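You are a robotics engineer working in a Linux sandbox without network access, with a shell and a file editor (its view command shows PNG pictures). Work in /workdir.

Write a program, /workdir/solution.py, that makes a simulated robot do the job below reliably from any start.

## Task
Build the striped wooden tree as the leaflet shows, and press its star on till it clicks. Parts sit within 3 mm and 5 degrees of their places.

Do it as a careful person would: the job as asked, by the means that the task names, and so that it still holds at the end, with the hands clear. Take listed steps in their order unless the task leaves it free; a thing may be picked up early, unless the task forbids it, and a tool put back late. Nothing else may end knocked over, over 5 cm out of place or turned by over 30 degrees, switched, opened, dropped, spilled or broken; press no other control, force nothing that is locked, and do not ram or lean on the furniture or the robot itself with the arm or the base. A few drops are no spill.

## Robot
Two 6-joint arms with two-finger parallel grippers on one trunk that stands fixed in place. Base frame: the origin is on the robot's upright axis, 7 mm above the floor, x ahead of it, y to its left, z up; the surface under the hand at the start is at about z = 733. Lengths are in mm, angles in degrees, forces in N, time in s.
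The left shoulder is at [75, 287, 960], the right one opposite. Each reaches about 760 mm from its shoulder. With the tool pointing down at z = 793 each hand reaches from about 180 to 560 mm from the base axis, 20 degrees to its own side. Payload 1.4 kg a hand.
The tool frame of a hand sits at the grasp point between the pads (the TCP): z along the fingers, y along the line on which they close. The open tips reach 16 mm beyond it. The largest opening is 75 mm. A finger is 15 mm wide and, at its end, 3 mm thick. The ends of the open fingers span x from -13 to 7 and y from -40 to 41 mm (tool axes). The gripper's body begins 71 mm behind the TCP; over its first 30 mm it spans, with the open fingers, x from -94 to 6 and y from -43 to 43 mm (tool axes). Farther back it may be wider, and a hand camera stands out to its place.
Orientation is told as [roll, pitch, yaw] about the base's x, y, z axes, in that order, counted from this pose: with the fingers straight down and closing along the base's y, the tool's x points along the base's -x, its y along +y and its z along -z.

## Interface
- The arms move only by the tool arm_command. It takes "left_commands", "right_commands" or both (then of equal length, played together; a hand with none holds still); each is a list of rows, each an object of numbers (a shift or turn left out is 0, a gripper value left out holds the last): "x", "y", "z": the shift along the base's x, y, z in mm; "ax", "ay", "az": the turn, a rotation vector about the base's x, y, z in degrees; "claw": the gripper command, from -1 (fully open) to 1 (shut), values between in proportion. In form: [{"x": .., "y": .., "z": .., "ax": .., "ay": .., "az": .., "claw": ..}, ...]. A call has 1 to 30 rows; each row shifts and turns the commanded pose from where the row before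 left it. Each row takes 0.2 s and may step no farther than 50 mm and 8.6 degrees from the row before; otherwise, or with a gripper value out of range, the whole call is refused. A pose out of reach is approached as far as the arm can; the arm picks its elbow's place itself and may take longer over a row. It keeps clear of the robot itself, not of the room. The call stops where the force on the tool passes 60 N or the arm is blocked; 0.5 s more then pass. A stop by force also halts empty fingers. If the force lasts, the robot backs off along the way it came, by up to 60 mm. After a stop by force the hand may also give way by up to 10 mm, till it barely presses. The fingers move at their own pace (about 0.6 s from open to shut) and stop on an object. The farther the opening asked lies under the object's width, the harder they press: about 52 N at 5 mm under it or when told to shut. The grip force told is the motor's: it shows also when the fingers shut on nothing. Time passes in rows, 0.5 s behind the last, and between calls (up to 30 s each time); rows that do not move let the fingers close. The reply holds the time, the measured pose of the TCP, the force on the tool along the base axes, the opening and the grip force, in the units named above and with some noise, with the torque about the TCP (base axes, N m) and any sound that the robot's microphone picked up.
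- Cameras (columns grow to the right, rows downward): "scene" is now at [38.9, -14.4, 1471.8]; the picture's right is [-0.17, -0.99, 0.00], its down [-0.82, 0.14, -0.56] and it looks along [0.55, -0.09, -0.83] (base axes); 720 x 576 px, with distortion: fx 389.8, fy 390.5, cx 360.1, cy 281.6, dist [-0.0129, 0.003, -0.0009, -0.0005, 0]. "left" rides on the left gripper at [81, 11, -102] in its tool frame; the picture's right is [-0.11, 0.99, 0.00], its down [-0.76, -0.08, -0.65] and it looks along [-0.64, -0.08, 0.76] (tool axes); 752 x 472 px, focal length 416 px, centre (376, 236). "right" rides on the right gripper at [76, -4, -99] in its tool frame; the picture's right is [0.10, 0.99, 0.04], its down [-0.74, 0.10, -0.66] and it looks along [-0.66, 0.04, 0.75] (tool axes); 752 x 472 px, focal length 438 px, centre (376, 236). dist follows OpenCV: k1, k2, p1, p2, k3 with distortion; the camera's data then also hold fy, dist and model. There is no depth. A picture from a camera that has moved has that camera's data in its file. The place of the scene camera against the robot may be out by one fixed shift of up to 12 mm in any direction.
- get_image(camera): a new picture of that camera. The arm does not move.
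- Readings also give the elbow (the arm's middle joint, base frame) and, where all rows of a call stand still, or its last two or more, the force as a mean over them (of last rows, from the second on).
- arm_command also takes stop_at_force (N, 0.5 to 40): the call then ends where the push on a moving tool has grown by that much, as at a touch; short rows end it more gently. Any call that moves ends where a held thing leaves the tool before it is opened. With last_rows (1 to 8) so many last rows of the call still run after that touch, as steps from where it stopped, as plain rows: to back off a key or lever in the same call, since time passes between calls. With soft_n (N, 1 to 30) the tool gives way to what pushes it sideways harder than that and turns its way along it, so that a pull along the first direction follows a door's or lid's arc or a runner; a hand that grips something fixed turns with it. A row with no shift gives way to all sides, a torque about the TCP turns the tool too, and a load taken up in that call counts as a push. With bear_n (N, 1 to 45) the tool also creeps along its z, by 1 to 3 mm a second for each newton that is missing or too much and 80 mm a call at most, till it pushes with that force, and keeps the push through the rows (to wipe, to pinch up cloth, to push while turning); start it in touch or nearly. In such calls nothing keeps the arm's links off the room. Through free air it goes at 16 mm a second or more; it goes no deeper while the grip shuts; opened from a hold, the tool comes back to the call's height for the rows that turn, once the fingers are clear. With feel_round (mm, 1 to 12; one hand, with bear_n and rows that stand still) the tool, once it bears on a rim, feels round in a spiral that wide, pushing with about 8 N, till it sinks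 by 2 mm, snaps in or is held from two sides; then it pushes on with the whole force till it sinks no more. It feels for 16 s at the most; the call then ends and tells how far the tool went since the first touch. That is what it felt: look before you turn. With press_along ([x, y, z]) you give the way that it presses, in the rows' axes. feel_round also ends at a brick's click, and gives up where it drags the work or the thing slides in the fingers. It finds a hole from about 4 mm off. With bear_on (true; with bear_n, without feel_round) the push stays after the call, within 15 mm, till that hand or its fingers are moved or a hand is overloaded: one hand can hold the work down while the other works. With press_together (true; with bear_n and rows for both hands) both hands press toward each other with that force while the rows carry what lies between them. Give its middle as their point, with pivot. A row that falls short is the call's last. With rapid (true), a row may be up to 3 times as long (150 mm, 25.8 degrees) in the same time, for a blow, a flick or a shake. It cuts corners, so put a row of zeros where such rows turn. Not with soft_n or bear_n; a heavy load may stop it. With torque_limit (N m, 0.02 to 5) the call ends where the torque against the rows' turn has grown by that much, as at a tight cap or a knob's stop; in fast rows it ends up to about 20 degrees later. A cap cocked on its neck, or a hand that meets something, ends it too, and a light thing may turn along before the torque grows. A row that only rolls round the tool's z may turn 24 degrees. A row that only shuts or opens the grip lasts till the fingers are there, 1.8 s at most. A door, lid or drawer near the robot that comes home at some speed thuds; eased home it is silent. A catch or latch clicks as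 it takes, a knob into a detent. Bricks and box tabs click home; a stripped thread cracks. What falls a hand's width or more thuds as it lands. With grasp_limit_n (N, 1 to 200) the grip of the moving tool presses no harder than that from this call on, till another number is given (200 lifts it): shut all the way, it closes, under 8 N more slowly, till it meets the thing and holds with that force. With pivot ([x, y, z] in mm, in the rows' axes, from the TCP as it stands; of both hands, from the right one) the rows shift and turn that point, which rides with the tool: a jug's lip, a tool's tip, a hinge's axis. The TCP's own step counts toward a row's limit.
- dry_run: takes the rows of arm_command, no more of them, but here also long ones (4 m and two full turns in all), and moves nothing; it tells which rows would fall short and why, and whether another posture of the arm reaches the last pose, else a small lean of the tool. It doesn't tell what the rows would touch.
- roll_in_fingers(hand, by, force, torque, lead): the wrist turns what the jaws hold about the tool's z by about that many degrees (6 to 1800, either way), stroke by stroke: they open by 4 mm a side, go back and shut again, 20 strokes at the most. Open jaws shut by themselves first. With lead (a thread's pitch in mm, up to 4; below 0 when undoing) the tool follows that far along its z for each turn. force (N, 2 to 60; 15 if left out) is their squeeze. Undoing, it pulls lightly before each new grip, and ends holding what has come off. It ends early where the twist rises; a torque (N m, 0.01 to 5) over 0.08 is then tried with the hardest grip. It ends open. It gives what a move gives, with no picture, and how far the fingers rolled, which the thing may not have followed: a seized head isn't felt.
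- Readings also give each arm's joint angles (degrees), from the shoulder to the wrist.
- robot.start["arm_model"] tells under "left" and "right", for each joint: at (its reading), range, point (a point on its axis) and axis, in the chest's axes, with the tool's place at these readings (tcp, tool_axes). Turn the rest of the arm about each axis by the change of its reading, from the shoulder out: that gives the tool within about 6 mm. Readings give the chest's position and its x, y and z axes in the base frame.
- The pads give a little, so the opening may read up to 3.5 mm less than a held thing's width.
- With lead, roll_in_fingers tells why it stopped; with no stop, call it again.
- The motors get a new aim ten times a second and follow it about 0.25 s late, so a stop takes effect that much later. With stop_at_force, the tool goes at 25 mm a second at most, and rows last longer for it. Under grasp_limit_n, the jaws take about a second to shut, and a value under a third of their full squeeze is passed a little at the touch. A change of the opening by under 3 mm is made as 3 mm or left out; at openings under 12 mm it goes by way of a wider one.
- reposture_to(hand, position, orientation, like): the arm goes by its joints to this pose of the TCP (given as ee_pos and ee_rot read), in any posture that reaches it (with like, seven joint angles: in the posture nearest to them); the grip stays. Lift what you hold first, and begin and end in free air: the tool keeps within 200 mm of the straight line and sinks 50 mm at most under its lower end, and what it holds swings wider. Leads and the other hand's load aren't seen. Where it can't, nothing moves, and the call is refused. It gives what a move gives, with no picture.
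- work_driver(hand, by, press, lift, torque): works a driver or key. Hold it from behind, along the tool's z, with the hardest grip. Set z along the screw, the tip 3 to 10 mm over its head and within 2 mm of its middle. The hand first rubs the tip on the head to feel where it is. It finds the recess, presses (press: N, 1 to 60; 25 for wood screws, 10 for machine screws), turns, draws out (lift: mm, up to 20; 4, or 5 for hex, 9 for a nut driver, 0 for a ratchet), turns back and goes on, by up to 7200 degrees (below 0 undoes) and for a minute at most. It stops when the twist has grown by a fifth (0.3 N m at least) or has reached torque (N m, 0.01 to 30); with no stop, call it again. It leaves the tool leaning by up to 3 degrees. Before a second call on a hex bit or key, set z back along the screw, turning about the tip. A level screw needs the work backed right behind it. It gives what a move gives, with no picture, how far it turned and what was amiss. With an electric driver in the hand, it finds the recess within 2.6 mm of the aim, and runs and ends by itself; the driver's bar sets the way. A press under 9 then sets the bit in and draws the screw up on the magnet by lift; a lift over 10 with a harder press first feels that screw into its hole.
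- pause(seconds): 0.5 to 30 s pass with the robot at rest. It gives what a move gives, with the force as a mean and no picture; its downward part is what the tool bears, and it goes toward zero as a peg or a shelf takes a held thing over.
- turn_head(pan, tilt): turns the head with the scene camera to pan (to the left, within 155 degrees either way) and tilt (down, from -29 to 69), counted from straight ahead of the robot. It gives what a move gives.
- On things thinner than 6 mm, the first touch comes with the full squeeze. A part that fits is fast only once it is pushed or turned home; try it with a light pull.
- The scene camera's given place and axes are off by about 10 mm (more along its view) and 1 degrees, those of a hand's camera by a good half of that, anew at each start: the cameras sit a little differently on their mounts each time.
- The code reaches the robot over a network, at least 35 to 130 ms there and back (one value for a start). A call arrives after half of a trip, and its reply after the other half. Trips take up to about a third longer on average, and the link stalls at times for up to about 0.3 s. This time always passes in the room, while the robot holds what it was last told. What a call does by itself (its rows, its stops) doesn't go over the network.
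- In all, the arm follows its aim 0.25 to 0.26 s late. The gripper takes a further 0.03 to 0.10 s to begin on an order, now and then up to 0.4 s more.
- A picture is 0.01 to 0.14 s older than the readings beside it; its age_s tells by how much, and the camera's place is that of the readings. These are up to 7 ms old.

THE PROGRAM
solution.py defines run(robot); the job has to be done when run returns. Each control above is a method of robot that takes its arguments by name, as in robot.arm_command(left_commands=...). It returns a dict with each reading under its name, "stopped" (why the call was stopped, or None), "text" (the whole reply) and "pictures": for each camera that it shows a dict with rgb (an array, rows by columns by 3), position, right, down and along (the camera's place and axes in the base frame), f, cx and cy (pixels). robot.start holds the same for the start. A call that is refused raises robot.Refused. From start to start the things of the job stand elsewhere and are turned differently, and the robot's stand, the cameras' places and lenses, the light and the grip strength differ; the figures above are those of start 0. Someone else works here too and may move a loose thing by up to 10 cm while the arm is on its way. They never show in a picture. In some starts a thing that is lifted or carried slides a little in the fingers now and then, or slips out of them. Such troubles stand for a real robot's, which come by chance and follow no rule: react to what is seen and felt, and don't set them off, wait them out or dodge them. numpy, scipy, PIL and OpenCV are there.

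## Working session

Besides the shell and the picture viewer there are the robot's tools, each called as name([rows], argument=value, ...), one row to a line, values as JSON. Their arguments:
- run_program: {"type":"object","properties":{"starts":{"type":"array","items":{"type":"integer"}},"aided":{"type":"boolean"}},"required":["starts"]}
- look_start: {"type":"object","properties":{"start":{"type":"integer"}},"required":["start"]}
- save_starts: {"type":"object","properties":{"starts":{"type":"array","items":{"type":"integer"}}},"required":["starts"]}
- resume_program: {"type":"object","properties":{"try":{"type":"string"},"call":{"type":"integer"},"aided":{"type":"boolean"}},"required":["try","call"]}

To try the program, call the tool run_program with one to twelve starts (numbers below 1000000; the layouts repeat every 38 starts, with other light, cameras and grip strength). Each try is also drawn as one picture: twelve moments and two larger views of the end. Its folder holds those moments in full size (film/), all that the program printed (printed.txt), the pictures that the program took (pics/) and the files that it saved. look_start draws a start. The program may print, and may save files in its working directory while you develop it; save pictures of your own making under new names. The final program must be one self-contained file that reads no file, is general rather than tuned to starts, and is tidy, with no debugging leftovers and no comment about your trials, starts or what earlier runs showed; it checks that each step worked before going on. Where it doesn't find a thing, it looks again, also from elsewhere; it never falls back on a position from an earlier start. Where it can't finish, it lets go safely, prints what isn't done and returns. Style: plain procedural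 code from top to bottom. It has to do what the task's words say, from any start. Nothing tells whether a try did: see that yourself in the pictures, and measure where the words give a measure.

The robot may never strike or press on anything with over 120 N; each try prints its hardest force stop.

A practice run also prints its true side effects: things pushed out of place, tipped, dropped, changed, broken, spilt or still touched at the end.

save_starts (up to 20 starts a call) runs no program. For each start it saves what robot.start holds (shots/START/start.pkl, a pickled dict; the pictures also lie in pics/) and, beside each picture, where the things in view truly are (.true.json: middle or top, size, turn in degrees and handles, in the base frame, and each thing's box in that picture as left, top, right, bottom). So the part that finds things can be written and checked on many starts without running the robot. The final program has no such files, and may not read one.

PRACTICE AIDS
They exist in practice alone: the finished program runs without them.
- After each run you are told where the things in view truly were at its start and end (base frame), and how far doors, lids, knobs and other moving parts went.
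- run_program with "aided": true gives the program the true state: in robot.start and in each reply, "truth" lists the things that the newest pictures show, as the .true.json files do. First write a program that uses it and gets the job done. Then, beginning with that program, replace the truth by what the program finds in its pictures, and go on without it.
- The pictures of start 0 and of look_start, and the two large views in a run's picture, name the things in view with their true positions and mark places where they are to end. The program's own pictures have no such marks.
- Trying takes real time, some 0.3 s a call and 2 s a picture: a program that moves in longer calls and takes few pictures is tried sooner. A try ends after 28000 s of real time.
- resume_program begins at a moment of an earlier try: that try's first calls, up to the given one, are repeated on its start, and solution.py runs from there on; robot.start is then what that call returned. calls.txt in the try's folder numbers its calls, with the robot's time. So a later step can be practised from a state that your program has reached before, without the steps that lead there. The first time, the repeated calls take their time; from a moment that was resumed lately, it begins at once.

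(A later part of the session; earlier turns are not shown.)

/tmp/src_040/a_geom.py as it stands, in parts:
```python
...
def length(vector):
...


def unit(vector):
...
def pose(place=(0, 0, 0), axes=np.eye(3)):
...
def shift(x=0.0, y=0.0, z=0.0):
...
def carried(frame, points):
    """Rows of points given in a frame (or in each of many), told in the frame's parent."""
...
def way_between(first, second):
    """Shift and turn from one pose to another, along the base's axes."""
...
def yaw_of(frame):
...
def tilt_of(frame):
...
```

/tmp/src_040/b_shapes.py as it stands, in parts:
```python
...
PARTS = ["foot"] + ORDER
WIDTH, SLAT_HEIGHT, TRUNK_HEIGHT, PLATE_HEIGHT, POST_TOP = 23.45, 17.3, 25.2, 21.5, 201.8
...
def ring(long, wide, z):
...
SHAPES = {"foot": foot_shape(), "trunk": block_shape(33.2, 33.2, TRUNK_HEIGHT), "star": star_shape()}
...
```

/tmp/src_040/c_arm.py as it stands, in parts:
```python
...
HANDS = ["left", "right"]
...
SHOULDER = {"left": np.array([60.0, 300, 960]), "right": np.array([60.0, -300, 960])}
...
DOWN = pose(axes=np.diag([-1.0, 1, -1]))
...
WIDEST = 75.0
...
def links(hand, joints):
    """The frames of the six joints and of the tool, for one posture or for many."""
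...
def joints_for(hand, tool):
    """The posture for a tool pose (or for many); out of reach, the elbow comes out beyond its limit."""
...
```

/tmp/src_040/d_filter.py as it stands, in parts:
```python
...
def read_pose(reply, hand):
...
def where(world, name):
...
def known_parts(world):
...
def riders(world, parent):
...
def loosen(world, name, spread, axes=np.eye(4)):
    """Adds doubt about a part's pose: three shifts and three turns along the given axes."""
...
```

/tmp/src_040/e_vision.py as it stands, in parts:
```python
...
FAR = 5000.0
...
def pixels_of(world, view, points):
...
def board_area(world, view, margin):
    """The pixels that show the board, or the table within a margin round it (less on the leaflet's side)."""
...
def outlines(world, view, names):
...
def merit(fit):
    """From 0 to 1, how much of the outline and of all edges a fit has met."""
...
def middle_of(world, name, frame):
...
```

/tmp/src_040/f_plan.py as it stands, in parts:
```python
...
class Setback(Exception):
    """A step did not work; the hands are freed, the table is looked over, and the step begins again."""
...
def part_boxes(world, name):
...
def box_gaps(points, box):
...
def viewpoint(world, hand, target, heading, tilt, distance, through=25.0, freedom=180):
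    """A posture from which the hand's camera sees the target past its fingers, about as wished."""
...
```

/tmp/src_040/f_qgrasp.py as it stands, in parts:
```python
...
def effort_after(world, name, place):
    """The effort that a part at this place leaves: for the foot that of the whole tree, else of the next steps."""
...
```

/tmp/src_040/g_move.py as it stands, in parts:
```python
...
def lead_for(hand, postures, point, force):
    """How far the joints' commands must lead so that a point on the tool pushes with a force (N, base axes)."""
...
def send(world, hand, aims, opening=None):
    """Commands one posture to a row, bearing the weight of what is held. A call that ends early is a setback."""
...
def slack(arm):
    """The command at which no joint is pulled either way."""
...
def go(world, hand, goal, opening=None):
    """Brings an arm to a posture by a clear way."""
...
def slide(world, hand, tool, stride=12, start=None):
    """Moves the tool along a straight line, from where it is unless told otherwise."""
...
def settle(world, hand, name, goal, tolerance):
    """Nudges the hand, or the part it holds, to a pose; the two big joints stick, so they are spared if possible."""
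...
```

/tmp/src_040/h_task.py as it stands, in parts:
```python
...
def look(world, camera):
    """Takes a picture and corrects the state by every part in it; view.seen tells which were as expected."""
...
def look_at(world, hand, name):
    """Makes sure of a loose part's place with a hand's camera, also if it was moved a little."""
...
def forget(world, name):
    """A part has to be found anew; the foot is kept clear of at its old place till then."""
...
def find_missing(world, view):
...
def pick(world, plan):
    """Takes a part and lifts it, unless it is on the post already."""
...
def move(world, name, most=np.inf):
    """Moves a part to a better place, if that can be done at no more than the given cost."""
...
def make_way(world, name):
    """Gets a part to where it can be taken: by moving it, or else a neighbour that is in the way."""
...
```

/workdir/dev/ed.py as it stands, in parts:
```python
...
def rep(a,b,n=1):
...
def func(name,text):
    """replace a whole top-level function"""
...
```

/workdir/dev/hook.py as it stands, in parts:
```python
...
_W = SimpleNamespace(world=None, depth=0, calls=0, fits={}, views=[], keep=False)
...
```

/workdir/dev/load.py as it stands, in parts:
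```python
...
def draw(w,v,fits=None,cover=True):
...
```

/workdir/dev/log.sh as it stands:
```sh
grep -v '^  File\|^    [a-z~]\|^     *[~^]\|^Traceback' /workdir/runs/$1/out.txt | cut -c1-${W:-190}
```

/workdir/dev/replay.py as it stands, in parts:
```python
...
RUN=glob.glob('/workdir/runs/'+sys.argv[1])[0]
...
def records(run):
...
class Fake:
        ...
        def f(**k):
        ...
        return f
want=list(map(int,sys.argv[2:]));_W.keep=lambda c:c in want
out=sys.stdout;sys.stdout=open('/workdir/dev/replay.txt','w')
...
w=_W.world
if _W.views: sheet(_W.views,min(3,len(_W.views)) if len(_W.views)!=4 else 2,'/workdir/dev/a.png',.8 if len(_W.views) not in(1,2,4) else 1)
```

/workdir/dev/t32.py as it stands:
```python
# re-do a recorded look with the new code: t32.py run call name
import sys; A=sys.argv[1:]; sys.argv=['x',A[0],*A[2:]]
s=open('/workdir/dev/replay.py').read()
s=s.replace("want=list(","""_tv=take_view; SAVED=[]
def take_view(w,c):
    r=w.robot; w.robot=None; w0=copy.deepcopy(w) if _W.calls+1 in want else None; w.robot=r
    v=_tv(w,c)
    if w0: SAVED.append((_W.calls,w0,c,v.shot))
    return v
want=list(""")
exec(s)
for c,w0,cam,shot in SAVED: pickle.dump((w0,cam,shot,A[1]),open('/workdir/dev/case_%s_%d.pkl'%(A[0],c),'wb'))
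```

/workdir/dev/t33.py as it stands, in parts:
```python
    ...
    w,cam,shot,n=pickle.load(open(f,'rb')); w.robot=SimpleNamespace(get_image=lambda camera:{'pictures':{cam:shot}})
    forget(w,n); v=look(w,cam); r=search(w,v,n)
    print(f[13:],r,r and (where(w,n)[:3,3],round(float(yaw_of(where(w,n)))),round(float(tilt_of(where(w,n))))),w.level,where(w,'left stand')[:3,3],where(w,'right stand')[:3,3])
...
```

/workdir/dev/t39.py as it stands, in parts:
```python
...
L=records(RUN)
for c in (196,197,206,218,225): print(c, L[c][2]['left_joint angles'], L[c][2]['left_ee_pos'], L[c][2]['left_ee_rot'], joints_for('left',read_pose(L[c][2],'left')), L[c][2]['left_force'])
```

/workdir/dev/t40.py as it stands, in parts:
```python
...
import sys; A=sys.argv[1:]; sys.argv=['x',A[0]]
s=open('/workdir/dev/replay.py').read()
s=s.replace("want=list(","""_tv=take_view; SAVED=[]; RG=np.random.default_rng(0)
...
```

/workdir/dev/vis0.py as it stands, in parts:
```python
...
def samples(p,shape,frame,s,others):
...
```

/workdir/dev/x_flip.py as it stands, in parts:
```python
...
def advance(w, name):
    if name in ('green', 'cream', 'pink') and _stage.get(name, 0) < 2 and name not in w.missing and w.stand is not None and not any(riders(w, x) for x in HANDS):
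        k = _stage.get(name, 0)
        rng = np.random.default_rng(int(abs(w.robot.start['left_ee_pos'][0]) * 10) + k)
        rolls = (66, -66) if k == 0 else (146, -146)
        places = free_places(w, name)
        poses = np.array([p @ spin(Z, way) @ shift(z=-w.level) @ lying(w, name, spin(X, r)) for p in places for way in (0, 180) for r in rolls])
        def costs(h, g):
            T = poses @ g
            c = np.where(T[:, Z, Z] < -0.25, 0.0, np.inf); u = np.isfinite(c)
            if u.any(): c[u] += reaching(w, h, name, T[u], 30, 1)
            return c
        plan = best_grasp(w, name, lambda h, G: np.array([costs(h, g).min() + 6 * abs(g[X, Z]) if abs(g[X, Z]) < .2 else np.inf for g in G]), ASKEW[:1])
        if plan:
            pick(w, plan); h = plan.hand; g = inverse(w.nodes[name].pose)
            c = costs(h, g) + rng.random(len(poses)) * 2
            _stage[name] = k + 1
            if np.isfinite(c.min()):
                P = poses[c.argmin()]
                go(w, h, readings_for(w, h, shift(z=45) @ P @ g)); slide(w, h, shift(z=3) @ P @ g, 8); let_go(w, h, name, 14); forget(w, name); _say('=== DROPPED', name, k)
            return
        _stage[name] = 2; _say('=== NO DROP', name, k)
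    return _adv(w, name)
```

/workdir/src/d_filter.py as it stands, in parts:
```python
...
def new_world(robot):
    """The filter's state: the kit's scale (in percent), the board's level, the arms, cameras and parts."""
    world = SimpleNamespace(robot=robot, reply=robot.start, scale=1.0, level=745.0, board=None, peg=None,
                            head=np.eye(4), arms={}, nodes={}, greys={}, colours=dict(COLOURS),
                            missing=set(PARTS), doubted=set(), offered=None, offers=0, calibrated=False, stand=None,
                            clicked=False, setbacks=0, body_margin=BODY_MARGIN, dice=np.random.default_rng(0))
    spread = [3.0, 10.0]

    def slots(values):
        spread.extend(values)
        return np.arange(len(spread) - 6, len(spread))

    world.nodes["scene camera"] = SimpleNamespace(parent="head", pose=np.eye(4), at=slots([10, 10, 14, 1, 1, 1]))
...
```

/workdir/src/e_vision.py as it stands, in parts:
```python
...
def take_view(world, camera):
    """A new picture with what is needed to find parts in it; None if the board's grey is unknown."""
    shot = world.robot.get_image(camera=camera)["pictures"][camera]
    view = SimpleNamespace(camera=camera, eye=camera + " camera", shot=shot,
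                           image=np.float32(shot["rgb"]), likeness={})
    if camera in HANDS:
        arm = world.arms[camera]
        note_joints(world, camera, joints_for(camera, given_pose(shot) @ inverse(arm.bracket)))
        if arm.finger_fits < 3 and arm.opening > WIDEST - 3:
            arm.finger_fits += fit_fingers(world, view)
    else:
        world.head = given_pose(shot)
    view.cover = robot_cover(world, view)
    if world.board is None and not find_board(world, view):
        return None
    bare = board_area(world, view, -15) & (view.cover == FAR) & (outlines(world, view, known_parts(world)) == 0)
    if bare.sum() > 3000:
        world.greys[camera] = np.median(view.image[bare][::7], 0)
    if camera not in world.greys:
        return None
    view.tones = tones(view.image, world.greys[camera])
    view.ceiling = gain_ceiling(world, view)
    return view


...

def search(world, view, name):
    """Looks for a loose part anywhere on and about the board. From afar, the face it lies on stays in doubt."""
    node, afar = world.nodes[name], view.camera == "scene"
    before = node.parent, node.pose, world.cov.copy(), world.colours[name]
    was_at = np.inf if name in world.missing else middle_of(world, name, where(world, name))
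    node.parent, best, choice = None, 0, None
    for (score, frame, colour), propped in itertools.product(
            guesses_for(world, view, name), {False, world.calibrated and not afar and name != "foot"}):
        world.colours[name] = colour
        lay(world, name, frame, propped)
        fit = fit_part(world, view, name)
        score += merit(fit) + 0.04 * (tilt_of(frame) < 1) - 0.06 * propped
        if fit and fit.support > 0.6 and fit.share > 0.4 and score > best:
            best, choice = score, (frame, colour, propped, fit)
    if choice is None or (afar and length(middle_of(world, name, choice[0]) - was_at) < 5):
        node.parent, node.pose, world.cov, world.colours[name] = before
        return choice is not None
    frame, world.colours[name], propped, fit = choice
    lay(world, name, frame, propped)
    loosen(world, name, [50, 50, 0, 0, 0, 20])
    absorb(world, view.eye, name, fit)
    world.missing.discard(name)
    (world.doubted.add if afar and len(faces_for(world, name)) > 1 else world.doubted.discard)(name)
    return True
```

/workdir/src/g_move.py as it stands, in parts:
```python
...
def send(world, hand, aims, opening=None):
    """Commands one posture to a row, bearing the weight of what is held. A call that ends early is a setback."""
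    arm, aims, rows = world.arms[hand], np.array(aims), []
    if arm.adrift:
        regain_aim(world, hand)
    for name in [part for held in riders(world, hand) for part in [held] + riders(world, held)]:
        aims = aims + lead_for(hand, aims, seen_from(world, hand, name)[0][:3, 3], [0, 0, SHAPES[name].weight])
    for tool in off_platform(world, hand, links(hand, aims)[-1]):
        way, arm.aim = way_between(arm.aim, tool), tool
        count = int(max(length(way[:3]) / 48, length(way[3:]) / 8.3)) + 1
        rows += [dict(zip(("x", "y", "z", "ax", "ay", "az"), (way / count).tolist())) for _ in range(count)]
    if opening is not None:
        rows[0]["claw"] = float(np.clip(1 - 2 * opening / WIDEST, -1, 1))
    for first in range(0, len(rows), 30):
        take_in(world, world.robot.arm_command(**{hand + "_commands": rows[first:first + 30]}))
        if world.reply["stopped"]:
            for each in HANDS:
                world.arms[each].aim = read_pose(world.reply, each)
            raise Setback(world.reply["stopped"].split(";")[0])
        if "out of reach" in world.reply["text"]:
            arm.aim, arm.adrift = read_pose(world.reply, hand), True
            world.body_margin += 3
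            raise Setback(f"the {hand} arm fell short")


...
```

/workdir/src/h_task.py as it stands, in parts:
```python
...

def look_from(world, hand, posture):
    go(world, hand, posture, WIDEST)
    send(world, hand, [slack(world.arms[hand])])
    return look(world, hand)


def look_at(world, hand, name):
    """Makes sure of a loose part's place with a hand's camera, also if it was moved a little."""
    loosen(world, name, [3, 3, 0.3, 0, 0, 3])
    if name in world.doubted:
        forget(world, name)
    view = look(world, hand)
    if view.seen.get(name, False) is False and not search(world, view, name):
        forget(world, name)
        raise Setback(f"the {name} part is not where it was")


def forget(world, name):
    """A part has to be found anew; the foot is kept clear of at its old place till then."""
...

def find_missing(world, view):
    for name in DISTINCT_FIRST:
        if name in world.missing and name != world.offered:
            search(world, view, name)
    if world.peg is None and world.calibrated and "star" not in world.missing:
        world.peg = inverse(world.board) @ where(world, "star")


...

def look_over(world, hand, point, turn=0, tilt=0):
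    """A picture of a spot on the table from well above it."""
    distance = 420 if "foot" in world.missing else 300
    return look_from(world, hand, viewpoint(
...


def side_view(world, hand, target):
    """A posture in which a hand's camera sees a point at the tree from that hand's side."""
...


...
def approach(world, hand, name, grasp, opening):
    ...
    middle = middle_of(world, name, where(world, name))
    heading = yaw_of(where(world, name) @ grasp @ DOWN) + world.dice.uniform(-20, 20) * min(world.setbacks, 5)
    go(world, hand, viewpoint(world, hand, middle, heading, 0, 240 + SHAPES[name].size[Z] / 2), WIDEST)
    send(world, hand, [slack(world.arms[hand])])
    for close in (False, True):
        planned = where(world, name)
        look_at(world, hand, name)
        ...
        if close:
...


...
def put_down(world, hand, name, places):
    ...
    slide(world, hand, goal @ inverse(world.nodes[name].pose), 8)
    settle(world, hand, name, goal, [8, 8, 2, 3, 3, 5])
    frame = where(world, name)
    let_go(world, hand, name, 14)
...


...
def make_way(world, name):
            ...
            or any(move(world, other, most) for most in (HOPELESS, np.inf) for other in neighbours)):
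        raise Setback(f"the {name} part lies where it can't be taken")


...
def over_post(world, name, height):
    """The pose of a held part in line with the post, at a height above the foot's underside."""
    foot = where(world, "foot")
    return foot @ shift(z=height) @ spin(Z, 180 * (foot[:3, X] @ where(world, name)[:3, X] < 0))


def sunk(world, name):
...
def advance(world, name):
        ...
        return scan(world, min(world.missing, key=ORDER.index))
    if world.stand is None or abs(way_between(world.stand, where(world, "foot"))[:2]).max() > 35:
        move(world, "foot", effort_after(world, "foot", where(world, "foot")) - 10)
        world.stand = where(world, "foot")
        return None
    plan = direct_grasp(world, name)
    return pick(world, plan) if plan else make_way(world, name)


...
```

```bash
cd /workdir && cat runs/0[34]*/out.txt | awk '/put_down/{n=$5;f=1} f&&/slid/{gsub(/[][]/," ");print n,$6;f=0}' | sort -k2 -n | tail -6 | paste -sd' '; cat > /tmp/e.py <<'EOF'
exec(open('/workdir/dev/ed.py').read())
func('tones', '''def shades(image, grey):
    """The picture on a log scale, against a grey of the same camera."""
    return np.log((cv2.GaussianBlur(image, (0, 0), 0.8) + 8) / np.float32(grey + 8))


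def tones(image, grey):
    """Hue, saturation and brightness against a grey."""
    red, green, blue = cv2.split(shades(image, grey))
    warm, lime = red - (green + blue) / 2, 0.866 * (green - blue)
    return np.degrees(np.arctan2(lime, warm)), np.hypot(warm, lime), np.maximum(np.maximum(red, green), blue)
''')
func('gain_ceiling', '''def note_backdrop(world, view):
    """Keeps how the scene looks where no part lies, so that other things there aren't taken for one later."""
    taken = (view.cover < FAR) | (cv2.dilate(outlines(world, view, PARTS), np.ones((9, 9))) > 0)
    world.backdrop = np.where(taken[..., None], np.inf, shades(view.image, world.greys["scene"]))


def gain_ceiling(world, view):
    """How much a pixel may speak for a loose part: less off the board, nothing where it shows table or backdrop."""
    on_board = board_area(world, view, -8)
    ceiling = np.where(on_board, 0.5, 0.35 * board_area(world, view, 160))
    table = board_area(world, view, 50) & ~board_area(world, view, 15) & (view.cover == FAR)
    if view.camera == "scene" and world.backdrop is not None:
        ceiling[length(shades(view.image, world.greys["scene"]) - world.backdrop) < 0.15] = 0
    elif table.any():
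        hue, vivid = np.median(view.tones[0][table]), np.median(view.tones[1][table])
        ceiling[~on_board & (abs(view.tones[0] - hue) < 8) & (abs(view.tones[1] - vivid) < 0.18)] = 0
    return np.float32(ceiling)
''')
rep('''missing=set(PARTS), doubted=set(), offered=None''','''missing=set(PARTS), doubted=set(), mirages=[], backdrop=None,
                            offered=None''')
rep('''def search(world, view, name):''','''def unlikeliness(world, view, name, frame):
    """What speaks against a part at this pose: another part is there, or a closer look did not find it there."""
    middle = middle_of(world, name, frame)
    boxes = [box for other in known_parts(world) if other not in world.missing | {name} for box in part_boxes(world, other)]
    if name != "foot" and any(box_gaps(middle, box)[0] < 2 for box in boxes):
        return np.inf
    return 0.5 * (view.camera == "scene") * sum(other == name and length(spot - middle) < 25 for other, spot in world.mirages)


def search(world, view, name):''')
rep('''{False, world.calibrated and not afar and name != "foot"}''','''{False, world.calibrated and not afar}''')
rep('''        score += merit(fit) + 0.04 * (tilt_of(frame) < 1) - 0.06 * propped
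''','''        score += merit(fit) + 0.04 * (tilt_of(frame) < 1) - 0.06 * propped - unlikeliness(world, view, name, frame)
''')
func('look_from','''def halt_at(world, hand, posture):
    go(world, hand, posture, WIDEST)
    send(world, hand, [slack(world.arms[hand])])


def look_from(world, hand, posture):
    halt_at(world, hand, posture)
    return look(world, hand)
''')
func('look_at','''def look_at(world, hand, name):
    """Makes sure of a loose part's place with a hand's camera, also if it was moved a little."""
    expected = middle_of(world, name, where(world, name))
    loosen(world, name, [3, 3, 0.3, 0, 0, 3])
    if name in world.doubted:
        forget(world, name)
    view = look(world, hand)
    if view.seen.get(name, False) is False and not search(world, view, name):
        world.mirages.append((name, expected))
        forget(world, name)
        raise Setback(f"the {name} part is not where it was")
''')
rep('''def side_view(world, hand, target):''','''def look_closer(world, name):
    """Makes sure from above of a part that is in doubt."""
    middle = middle_of(world, name, where(world, name))
    hand = HANDS[int(middle[Y] < 0)]
    halt_at(world, hand, viewpoint(world, hand, middle, bearing(hand, middle) + swerve(world), -10, 270))
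    look_at(world, hand, name)


def side_view(world, hand, target):''')
rep('''def look_over(world, hand, point, turn=0, tilt=0):''','''def swerve(world):
    """A turn by which a look that is repeated comes from elsewhere."""
    return world.dice.uniform(-20, 20) * min(world.setbacks, 5)


def look_over(world, hand, point, turn=0, tilt=0):''')
rep('''    heading = yaw_of(where(world, name) @ grasp @ DOWN) + world.dice.uniform(-20, 20) * min(world.setbacks, 5)
    go(world, hand, viewpoint(world, hand, middle, heading, 0, 240 + SHAPES[name].size[Z] / 2), WIDEST)
    send(world, hand, [slack(world.arms[hand])])
''','''    heading = yaw_of(where(world, name) @ grasp @ DOWN) + swerve(world)
    halt_at(world, hand, viewpoint(world, hand, middle, heading, 0, 240 + SHAPES[name].size[Z] / 2))
''')
rep('''    find_missing(world, view)


def bearing''','''    find_missing(world, view)
    if world.calibrated and world.backdrop is None and not (world.missing or world.doubted):
        note_backdrop(world, view)


def bearing''')
rep('''        raise Setback(f"the {name} part lies where it can't be taken")''','''        world.doubted.add(name)
        raise Setback(f"the {name} part lies where it can't be taken")''')
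rep('''    return pick(world, plan) if plan else make_way(world, name)
''','''    if plan:
        return pick(world, plan)
    return look_closer(world, name) if name in world.doubted else make_way(world, name)
''')
rep('''    settle(world, hand, name, goal, [8, 8, 2, 3, 3, 5])
''','''    if where(world, name)[Z, 3] - goal[Z, 3] > 12 + 2 * world.setbacks:
        slide(world, hand, shift(z=35) @ where(world, hand))
        raise Setback(f"something lies where the {name} part is to be set down")
    settle(world, hand, name, goal, [8, 8, 2, 3, 3, 5])
''')
EOF
python /tmp/e.py; sed -i 's/^    forget(w,n); v=look/    w.mirages=[]; w.backdrop=BD.get(f.split("_")[2]); forget(w,n); v=look/' dev/t33.py; sed -i 's/^ims=\[\]/ims=[]; BD={}\nfor f in ("040_start343_264","040_start347_63"):\n    w,cam,shot,n=pickle.load(open("\/workdir\/dev\/case_"+f+".pkl","rb")); w.robot=SimpleNamespace(get_image=lambda camera:{"pictures":{cam:shot}}); w.backdrop=None; note_backdrop(w,look(w,cam)); BD[f.split("_")[1]]=w.backdrop/' dev/t33.py
W=100 sh dev/log.sh 040_start347 | awk '$1>=104 && $1<=143 && /look/{printf "%s ",$1}' > /tmp/c.txt; python dev/t32.py 040_start347 foot $(cat /tmp/c.txt); V=1 python dev/t33.py 040_start343_274 | cut -c1-110;  python dev/t33.py 040_start347 | cut -c1-80
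```

```text
foot 5.6 teal 5.8 cream 6.5 foot 8.9 foot 19.1 foot 27.4
[0.51, 0.5, 0.49, 0.49]
    [510.67  95.82 751.48] 110 90 [0.74 0.75 1.   1.88]
    [521.3   98.19 740.09] 110 0 [0.79 0.75 1.   0.48]
    [527.82  96.61 751.48] -70 90 [0.61 0.62 1.   0.88]
    [521.3   98.19 756.89] 110 180 [0.71 0.67 1.   1.93]
case_040_start343_274.pkl True (array([521.43,  98.78, 739.99]), 115, 1) 740.087282364717 [ 3.35  6.24 -2.88] 
    [521.43  98.78 739.99] 115 1 [0.79 0.76 1.   0.08]
case_040_start347_104.pkl False False 749.0425798941027 [-8.34  0.58  1.39] [ 9.
case_040_start347_107.pkl False False 749.3644828575443 [-9.09  0.72  0.94] [ 9.
case_040_start347_109.pkl False False 749.372644881774 [-9.02  0.75  0.94] [ 9.0
case_040_start347_112.pkl True (array([405.83, 135.23, 761.75]), 1, 21) 749.3601
case_040_start347_115.pkl False False 749.2067731743982 [-9.41  0.57  0.52] [ 9.
case_040_start347_118.pkl False False 748.935672039238 [-9.39  0.65  0.46] [ 9.6
case_040_start347_122.pkl False False 749.0375145912288 [-9.62  0.61  0.37] [ 9.
case_040_start347_125.pkl False False 749.0859301998431 [-9.14  0.85  0.37] [ 9.
case_040_start347_128.pkl False False 749.3749083506364 [-8.29  0.91  0.16] [10.
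case_040_start347_132.pkl False False 749.0384867711643 [-8.31  0.79 -0.2 ] [ 9.
case_040_start347_135.pkl False False 748.9015448225165 [-8.25  0.6  -0.24] [ 9.
case_040_start347_139.pkl False False 748.830995730755 [-8.4   0.59 -0.3 ] [ 9.2
case_040_start347_142.pkl True (array([407.22, 130.17, 760.35]), 2, 21) 748.8416
case_040_start347_63.pkl True (array([491.54,  82.17, 748.03]), 35, 0) 748.02944
case_040_start347_69.pkl False False 748.3918226076576 [-8.2   1.13  0.71] [ 9. 
case_040_start347_72.pkl True (array([426.12,  85.78, 748.41]), 35, 0) 748.40610
```

```bash
cd /workdir && cat > /tmp/e.py <<'EOF'
exec(open('/workdir/dev/ed.py').read())
rep('''        score += merit(fit) + 0.04 * (tilt_of(frame) < 1) - 0.06 * propped - unlikeliness(world, view, name, frame)
        if fit and fit.support > 0.6 and fit.share > 0.4 and score > best:
            best, choice = score, (frame, colour, propped, fit)
''','''        if fit and fit.support > 0.6 and fit.share > 0.4:
            score += merit(fit) + 0.04 * (tilt_of(frame) < 1) - 0.06 * propped - unlikeliness(world, view, name, fit)
            if score > best:
                best, choice = score, (frame, colour, propped, fit)
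''')
rep('''def unlikeliness(world, view, name, frame):
    """What speaks against a part at this pose: another part is there, or a closer look did not find it there."""
    middle = middle_of(world, name, frame)
''','''def unlikeliness(world, view, name, fit):
    """What speaks against a fit: another part is in that place, or a closer look did not find this one there."""
    middle = middle_of(world, name, where(world, view.eye) @ fit.frame)
''')
rep('''    if world.stand is None or abs(way_between(world.stand, where(world, "foot"))[:2]).max() > 35:
        move(world, "foot", effort_after(world, "foot", where(world, "foot")) - 10)
''','''    foot = where(world, "foot")
    if world.stand is None or abs(way_between(world.stand, foot)[:2]).max() > 35 or tilt_of(foot) > 4:
        move(world, "foot", np.inf if tilt_of(foot) > 4 else effort_after(world, "foot", foot) - 10)
''')
EOF
python /tmp/e.py; W=135 sh dev/log.sh 040_start354 | awk '$1>=112 && $1<=168' | grep -v 'Trying\|fingers\|slid\|scene\|thread\|line_up' | cut -c1-4,11-; python dev/replay.py 040_start354 $(W=100 sh dev/log.sh 040_start354 | awk '$1>=112 && $1<=129 && /look/{printf "%s\n",$1}' | tail -4)
```

```text
 112 look left 3 green:0.99/1 inhand [33.   0.1 20.7]
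 117   look left 10 green:0.78/1 inhand [33.2  0.1 20. ] post [-2.8  1.2 30.4  0.8 -0.2 -0.2]
 118   look right 7 green:0.98/3 inhand [33.1  0.1 21.3] post [-3.3  1.1 28.4  0.5  0.7 -0.3]
 120   settled green True [-0.3 -0.5 -2.   0.4 -0.1  0.6]
 121   look left 10 green:0.99/2 inhand [33.1  0.1 20.5] post [-1.4  1.2  6.4 -0.5 -3.4  0.6]
 122   look right 7 green:0.98/11 inhand [33.2  0.2 21.9] post [-1.   1.   4.3 -1.4 -2.8  0.5]
 122  dip left green
 123   wiggle left green
 125   wiggle left green
 128  look left 9 green:1.00/1 inhand [32.8  0.1 21.4] post [ 5.4  4.3  1.9  3.8 -5.  -0.1]
 129  look right 7 green:0.61/10 inhand [32.8  0.3 22.3] post [ 5.7  4.2  0.7  2.9 -5.2 -0.4]
 129  SETBACK the green part did not go onto the post
 135   look left 10 green:0.78/2 inhand [32.8  0.3 21.4] post [-1.6 -1.7 30.8  0.3 -0.3  0.2]
 136   look right 7 green:0.98/2 inhand [32.8  0.3 21.9] post [-1.8 -1.8 29.9 -0.   0.3  0.1]
 138   settled green True [ 0.3  0.3 -0.9  0.5  0.1  0.2]
 139   look left 10 green:1.00/3 inhand [33.2  0.2 20.6] post [-0.1  1.7  8.1 -0.2 -2.9  0.3]
 140   look right 7 green:0.93/8 inhand [33.2  0.3 22. ] post [ 0.   1.5  6.  -0.9 -2.3  0.1]
 141   settled green True [-0.3  0.1 -1.   0.3 -0.1  0.3]
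 142   look left 10 green:1.00/2 inhand [33.1  0.2 20.8] post [-1.   0.5  7.7 -0.4 -3.1  0.3]
 143   look right 7 green:0.96/7 inhand [33.1  0.3 21.9] post [-1.   0.3  6.  -1.  -2.5  0.2]
 143  dip left green
 144   wiggle left green
 147  look left 9 green:0.99/1 inhand [32.8  0.2 21.4] post [ 6.1  4.3  1.5  2.8 -3.6  0.2]
 148  look right 7 green:0.65/10 inhand [32.8  0.4 22.3] post [ 6.1  4.1  0.2  1.9 -3.7  0.1]
 148  SETBACK the green part did not go onto the post
 154   look left 11 green:0.65/2 inhand [32.8  0.3 21.4] post [-0.5 -1.1 29.   0.7 -0.3  0.2]
 155   look right 7 green:0.98/3 inhand [32.7  0.3 21.8] post [-0.8 -1.1 28.2  0.4  0.4  0.1]
 157   settled green True [ 0.6  0.1 -1.9  0.2 -0.1  0.3]
 158   look left 10 green:0.99/3 inhand [33.2  0.2 20.5] post [ 0.1  1.8  6.8 -0.3 -3.   0.4]
 159   look right 7 green:0.89/11 inhand [33.3  0.3 21.9] post [ 0.2  1.6  4.6 -1.1 -2.4  0.3]
 160   settled green True [-0.2 -0.4 -2.3  0.3 -0.1  0.1]
 161   look left 10 green:1.00/2 inhand [33.1  0.2 20.8] post [-1.  -0.2  6.4 -0.5 -3.   0.1]
 162   look right 7 green:0.98/7 inhand [33.1  0.3 21.8] post [-0.9 -0.4  4.7 -1.1 -2.4  0.1]
 162  dip left green
 163   wiggle left green
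 166  look left 9 green:1.00/1 inhand [32.8  0.2 21.3] post [ 6.7  3.5  1.8  2.8 -4.   0.3]
 167  look right 7 green:0.61/12 inhand [32.8  0.4 22.3] post [ 6.9  3.4  0.4  2.  -4.   0. ]
 167  SETBACK the green part did not go onto the post
```

View /workdir/dev/a.png

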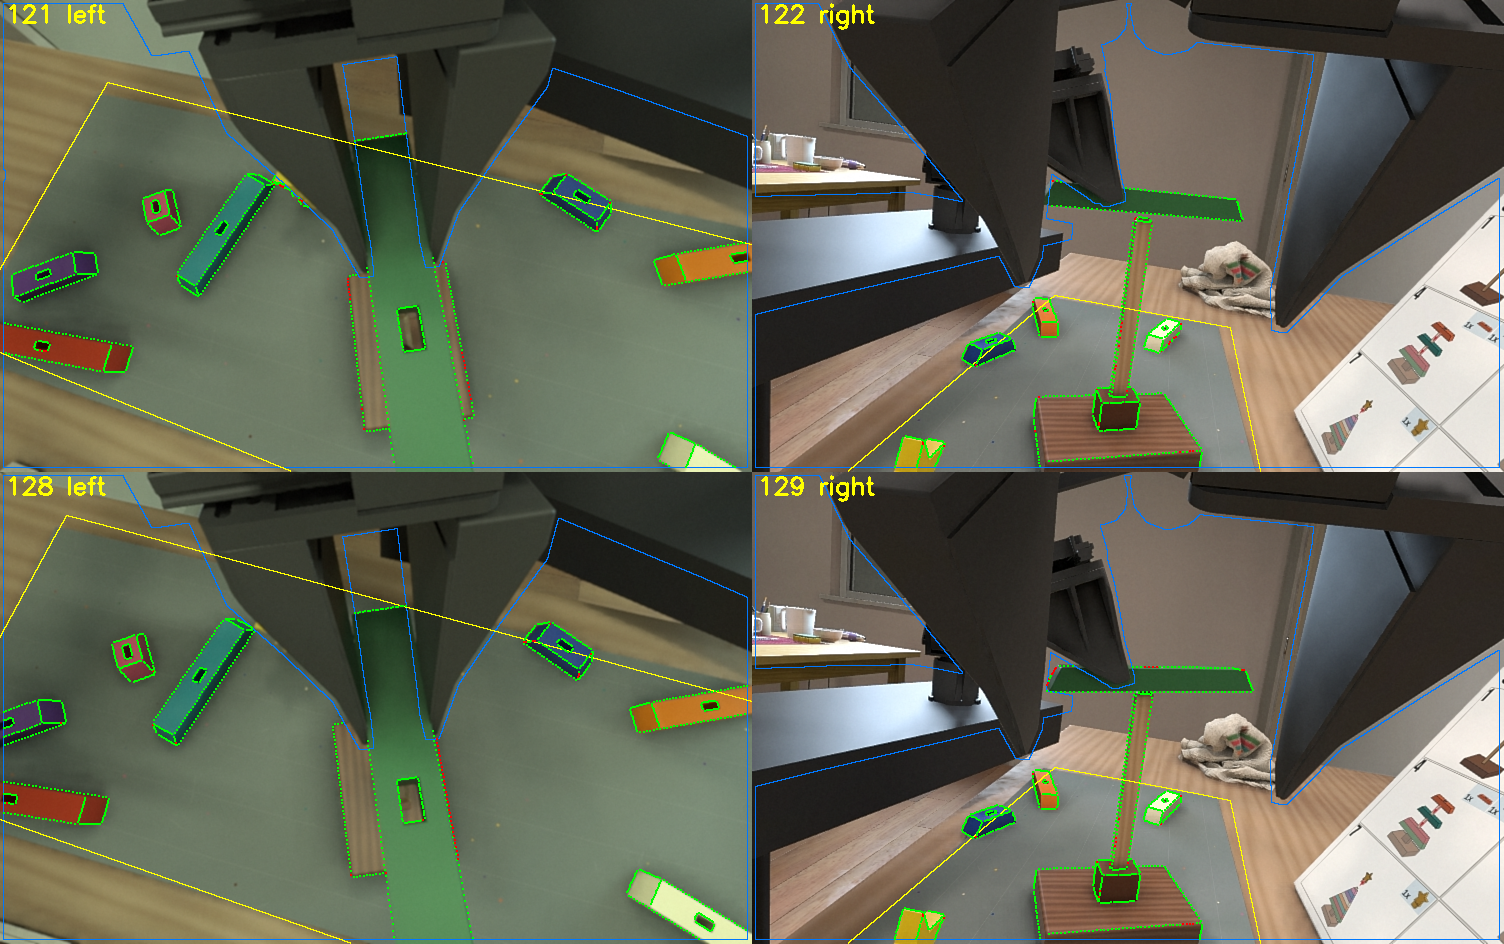

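```bash
cd /workdir && cat > dev/t42.py <<'EOF'
# zoom on the post tip: t42.py run calls...
import sys
s=open('/workdir/dev/replay.py').read()
s=s.replace("want=list(","""def draw(w,v,fits=None):
    n=[n for h in HANDS for n in riders(w,h)][0]
    F=where(w,'foot'); tip=pixels_of(w,v,carried(F,np.array([[0,0,POST_TOP*w.scale]])))[0]; k=5
    M=np.c_[np.eye(2)*k,160-k*tip]; a=cv2.warpAffine(v.shot['rgb'][...,::-1].copy(),M,(320,320),flags=cv2.INTER_CUBIC)
    a=np.uint8(255*(a/255.)**.6); b=a.copy()
    for fr,r,c in ((F,ring(9.5,2.2,POST_TOP),(0,0,255)),(F,ring(13.5,6.6,POST_TOP-2.5),(0,0,255)),(where(w,n),ring(14.3,7.4,0),(255,255,0))):
        cv2.polylines(b,[np.int32(16*((pixels_of(w,v,carried(fr,r*w.scale))-tip)*k+160))],True,c,1,cv2.LINE_AA,4)
    return np.vstack([b,a])
want=list(""").replace("min(3,len(_W.views)) if len(_W.views)!=4 else 2","6").replace(".8 if","1 if")
exec(s)
L=records(RUN)
for c in range(want[1],want[1]+6):
    if L[c][0]=='arm_command': print(c,len(L[c][1].get('left_commands',[])),L[c][2]['left_ee_pos'],L[c][2]['left_ee_rot'],L[c][2]['left_force'],L[c][2]['left_joint angles'])
c=want[0]-1;print(c,L[c][2]['left_ee_pos'],L[c][2]['left_ee_rot'],L[c][2]['left_joint angles'],w.scale)
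EOF
python dev/t42.py 040_start354 121 122 142 143 161 162
```

```text
123 3 [361.9, 107.9, 961.1] [0.0, 20.9, -143.7] [-1.7, 0.1, 2.3] [48.8, 13.9, 0.0, 99.3, 64.9, 110.9, -95.3]
124 12 [362.3, 108.5, 961.5] [0.0, 21.0, -143.6] [-0.1, -0.8, 1.8] [48.6, 13.9, 0.0, 99.3, 64.9, 110.9, -95.3]
125 3 [364.2, 109.5, 961.1] [-0.7, 22.4, -144.0] [-2.4, 0.5, 3.2] [48.9, 14.5, 0.0, 99.3, 64.9, 112.4, -95.3]
126 12 [362.3, 108.3, 961.0] [-0.7, 22.2, -144.3] [0.3, 0.0, 1.7] [49.2, 14.4, 0.0, 99.3, 65.0, 112.2, -95.2]
127 3 [366.5, 110.2, 959.8] [-2.0, 24.4, -144.9] [-0.5, -1.3, 4.6] [49.3, 15.5, 0.0, 99.1, 65.1, 114.5, -95.3]
120 [360.6, 106.9, 965.8] [1.2, 20.2, -143.2] [48.7, 12.8, 0.0, 99.3, 64.9, 110.0, -95.3] 0.9627151698892371
```

View /workdir/dev/a.png

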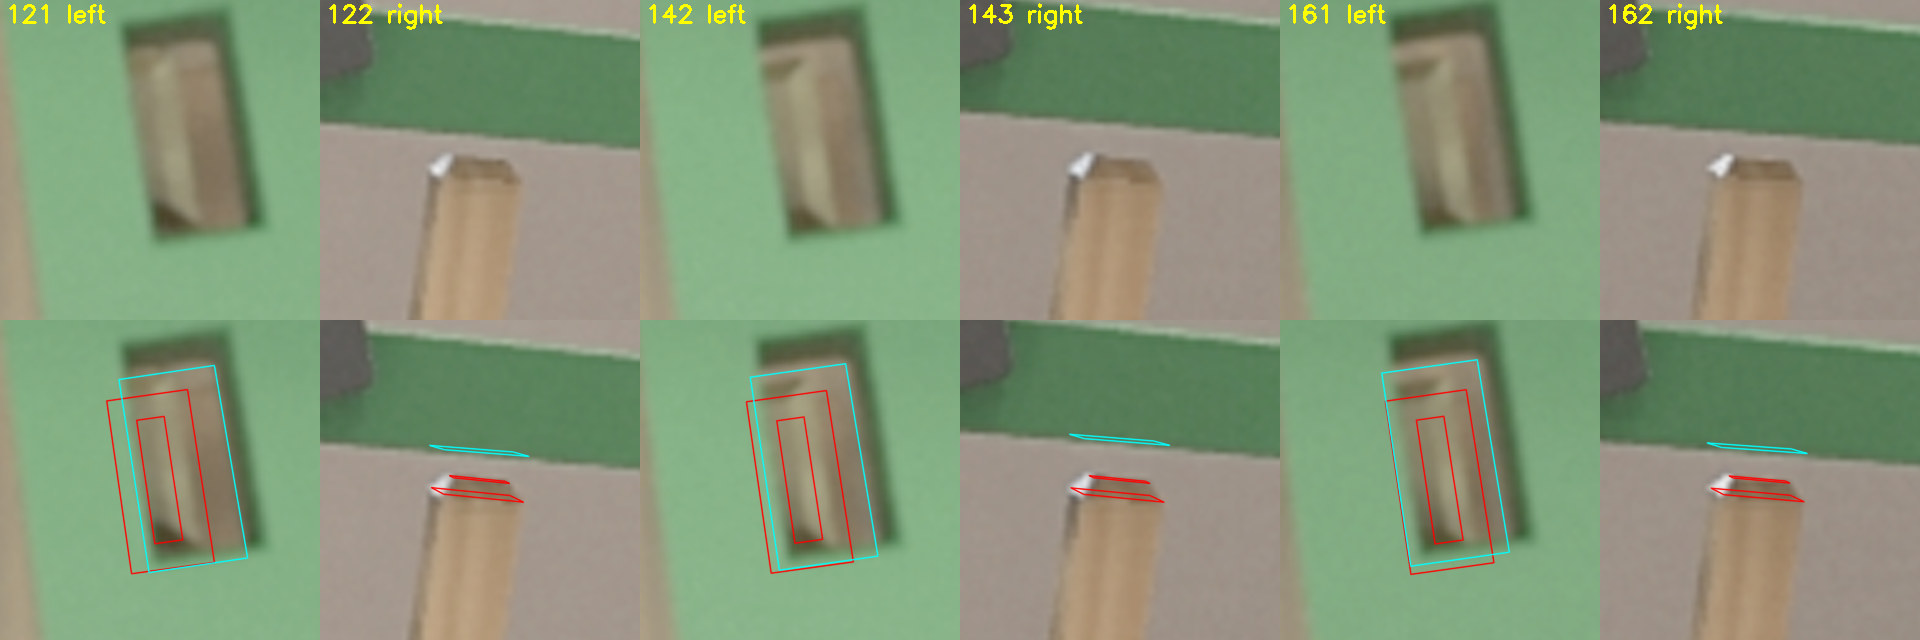

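```bash
cd /workdir && cat > dev/t43.py <<'EOF'
# zoom on the slat's ends: t43.py run calls...
import sys
s=open('/workdir/dev/replay.py').read()
s=s.replace("want=list(","""def draw(w,v,fits=None):
    n=[n for h in HANDS for n in riders(w,h)][0]; out=[]; f=fits[n]
    print(_W.calls,'scale',round(w.scale,4),'fit',round(f.scale,4),f.step,file=sys.stderr)
    for e in (1,-1):
        tip=pixels_of(w,v,carried(where(w,n),np.array([[e*SHAPES[n].size[0]*.45,0,8]])))[0]; k=4
        M=np.c_[np.eye(2)*k,130-k*tip]; a=cv2.warpAffine(v.shot['rgb'][...,::-1].copy(),M,(260,260),flags=cv2.INTER_CUBIC)
        b=np.uint8(255*(a/255.)**.5)
        for E in SHAPES[n].edges[:12,:2]:
            cv2.polylines(b,[np.int32(16*((pixels_of(w,v,carried(where(w,n),E*w.scale))-tip)*k+130))],False,(0,0,255),1,cv2.LINE_AA,4)
        for u,m in zip(f.samples.pixels,f.met): cv2.circle(b,tuple(np.int32((u-tip)*k+130).tolist()),2,(0,255,255) if m>.5 else (255,0,0),-1)
        out.append(b)
    return np.vstack(out)
want=list(""").replace("min(3,len(_W.views)) if len(_W.views)!=4 else 2","6").replace(".8 if","1 if")
exec(s)
EOF
python dev/t43.py 040_start354 118 122 129 136 143 162
```

```text
118 scale 0.9619 fit 0.9618 [ 1.  -0.4 -0.9 -0.2 -1.  -0.1 -0. ]
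122 scale 0.9621 fit 0.9628 [-0.1  0.3 -2.4  0.4 -1.3 -0.1  0.1]
129 scale 0.9623 fit 0.9657 [ 0.2  1.1 -1.2  1.2 -0.4 -0.2  0.4]
136 scale 0.9625 fit 0.9623 [ 0.7 -0.5  0.3 -0.2 -0.8 -0.  -0. ]
143 scale 0.9625 fit 0.9626 [ 0.3 -0.1 -1.8  0.2 -1.2  0.   0. ]
162 scale 0.9627 fit 0.9625 [ 0.1 -0.1 -1.7  0.1 -1.1  0.  -0. ]
```

View /workdir/dev/a.png

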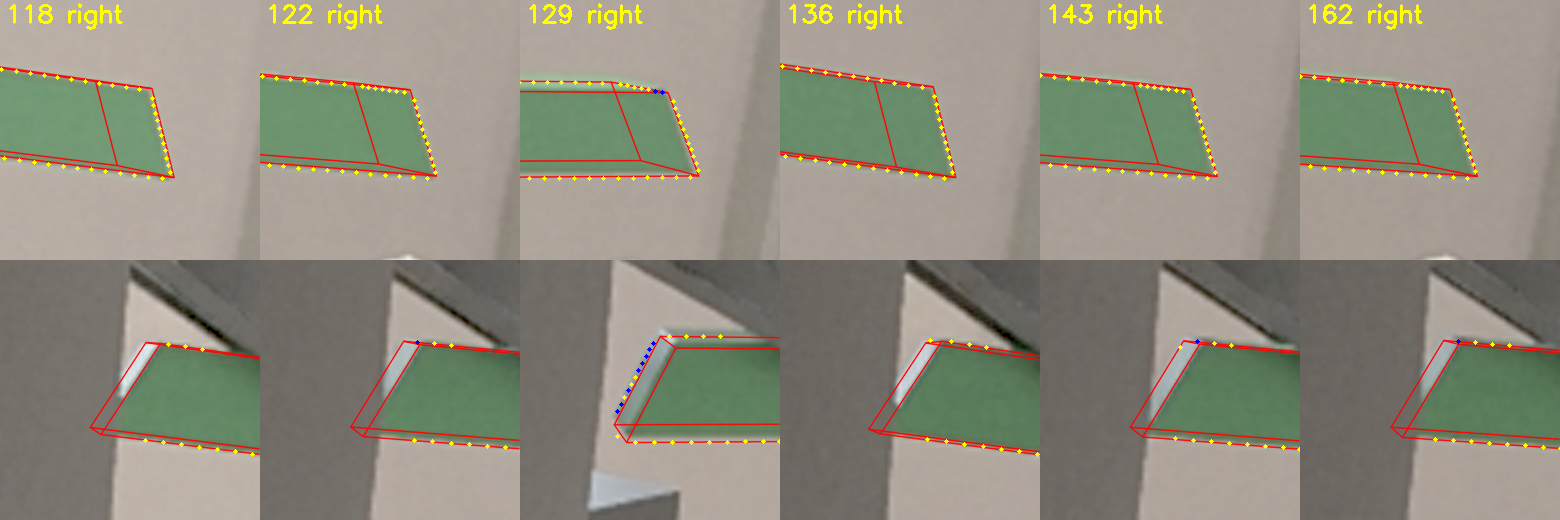

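```bash
cd /workdir && cat > dev/t44.py <<'EOF'
exec(open('/workdir/dev/load.py').read())
import re
R=[]
for d in sorted(sum((glob.glob('/workdir/runs/'+p) for p in sys.argv[1:]),[])):
    if not os.path.exists(d+'/rec.pkl'): continue
    f=open(d+'/rec.pkl','rb');L=[]
    while True:
        try: L.append(pickle.load(f))
        except EOFError: break
    lines=open(d+'/out.txt').read().splitlines()
    for i,l in enumerate(lines):
        m=re.match(r' *(\d+) +\d+ +dip (\w+) (\w+)',l)
        if not m or 'post [' not in lines[i-1]: continue
        c,h,n=int(m[1]),m[2],m[3]
        ih,po=[np.array(x.split(),float) for x in re.findall(r'\[([^\]]*)\]',lines[i-1])]
        wig=0;fail=0
        for k in lines[i+1:]:
            if 'wiggle' in k: wig+=1
            if 'did not go' in k: fail=1
            if 'lead_down' in k or 'press_home' in k or 'SETBACK' in k: break
        while L[c][0]!='arm_command': c-=1
        T=read_pose(L[c][2],h); J=joints_for(h,T)
        fw=unit(T[:3,X]*[1,1,0]); off=fw*length(ih[:2])-[0,0,ih[2]]   # hole assumed ahead of the tool
        if T[:3,Z]@fw<0 and length(ih[:2])<25: off=-np.array([0,0,ih[2]])
        p=T[:3,:3].T@off
        dd=(links(h,J+lead_for(h,J,p,[0,0,.1]))[-1]@pose(p)-T@pose(p))[:3,3]-(links(h,J)[-1]@pose(p)-T@pose(p))[:3,3]
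        y=dd[:2]/dd[2]; rad=unit((T[:3,3]+off-SHOULDER[h])[:2])
        R.append((length(y),po[:2]@unit(y),y@rad,abs(y[0]*rad[1]-y[1]*rad[0]),wig>0,fail,n=='star',dd[2]*10))
R=np.array(R,float); print(len(R),R[:,4:6].mean(0))
def tab(name,v,edges,M=True):
    print(name,' | '.join('%.1f..%.1f n%d wig%.2f fail%.2f'%(a,b,m.sum(),*R[m,4:6].mean(0)) for a,b in zip(edges,edges[1:]) for m in [(v>=a)&(v<b)&M] if m.any()))
tab('|y|',R[:,0],[0,.4,.6,.8,1,3]); tab('radial',R[:,2],[-2,0,.3,.6,3]); tab('side',R[:,3],[0,.2,.4,.6,.8,3]); tab('along',R[:,1],[-4,-1,-.6,-.3,0,.3,4]); tab('soft',R[:,7],[0,2,3,4,5,7,20])
EOF
python dev/t44.py '03[1-9]_*' '040_*'
```

```text
396 [0.14 0.05]
|y| 0.0..0.4 n10 wig0.00 fail0.00 | 0.4..0.6 n197 wig0.17 fail0.07 | 0.6..0.8 n172 wig0.12 fail0.03 | 0.8..1.0 n15 wig0.00 fail0.00 | 1.0..3.0 n2 wig0.00 fail0.00
radial -2.0..0.0 n3 wig0.00 fail0.00 | 0.0..0.3 n9 wig0.11 fail0.00 | 0.3..0.6 n214 wig0.18 fail0.08 | 0.6..3.0 n170 wig0.09 fail0.01
side 0.0..0.2 n271 wig0.13 fail0.01 | 0.2..0.4 n122 wig0.16 fail0.15 | 0.4..0.6 n3 wig0.00 fail0.00
along -4.0..-1.0 n104 wig0.18 fail0.04 | -1.0..-0.6 n125 wig0.15 fail0.07 | -0.6..-0.3 n87 wig0.14 fail0.05 | -0.3..0.0 n47 wig0.06 fail0.04 | 0.0..0.3 n27 wig0.04 fail0.00 | 0.3..4.0 n6 wig0.17 fail0.17
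soft 0.0..2.0 n7 wig0.14 fail0.00 | 2.0..3.0 n52 wig0.00 fail0.00 | 3.0..4.0 n83 wig0.16 fail0.08 | 4.0..5.0 n107 wig0.07 fail0.03 | 5.0..7.0 n119 wig0.26 fail0.08 | 7.0..20.0 n28 wig0.11 fail0.00
```

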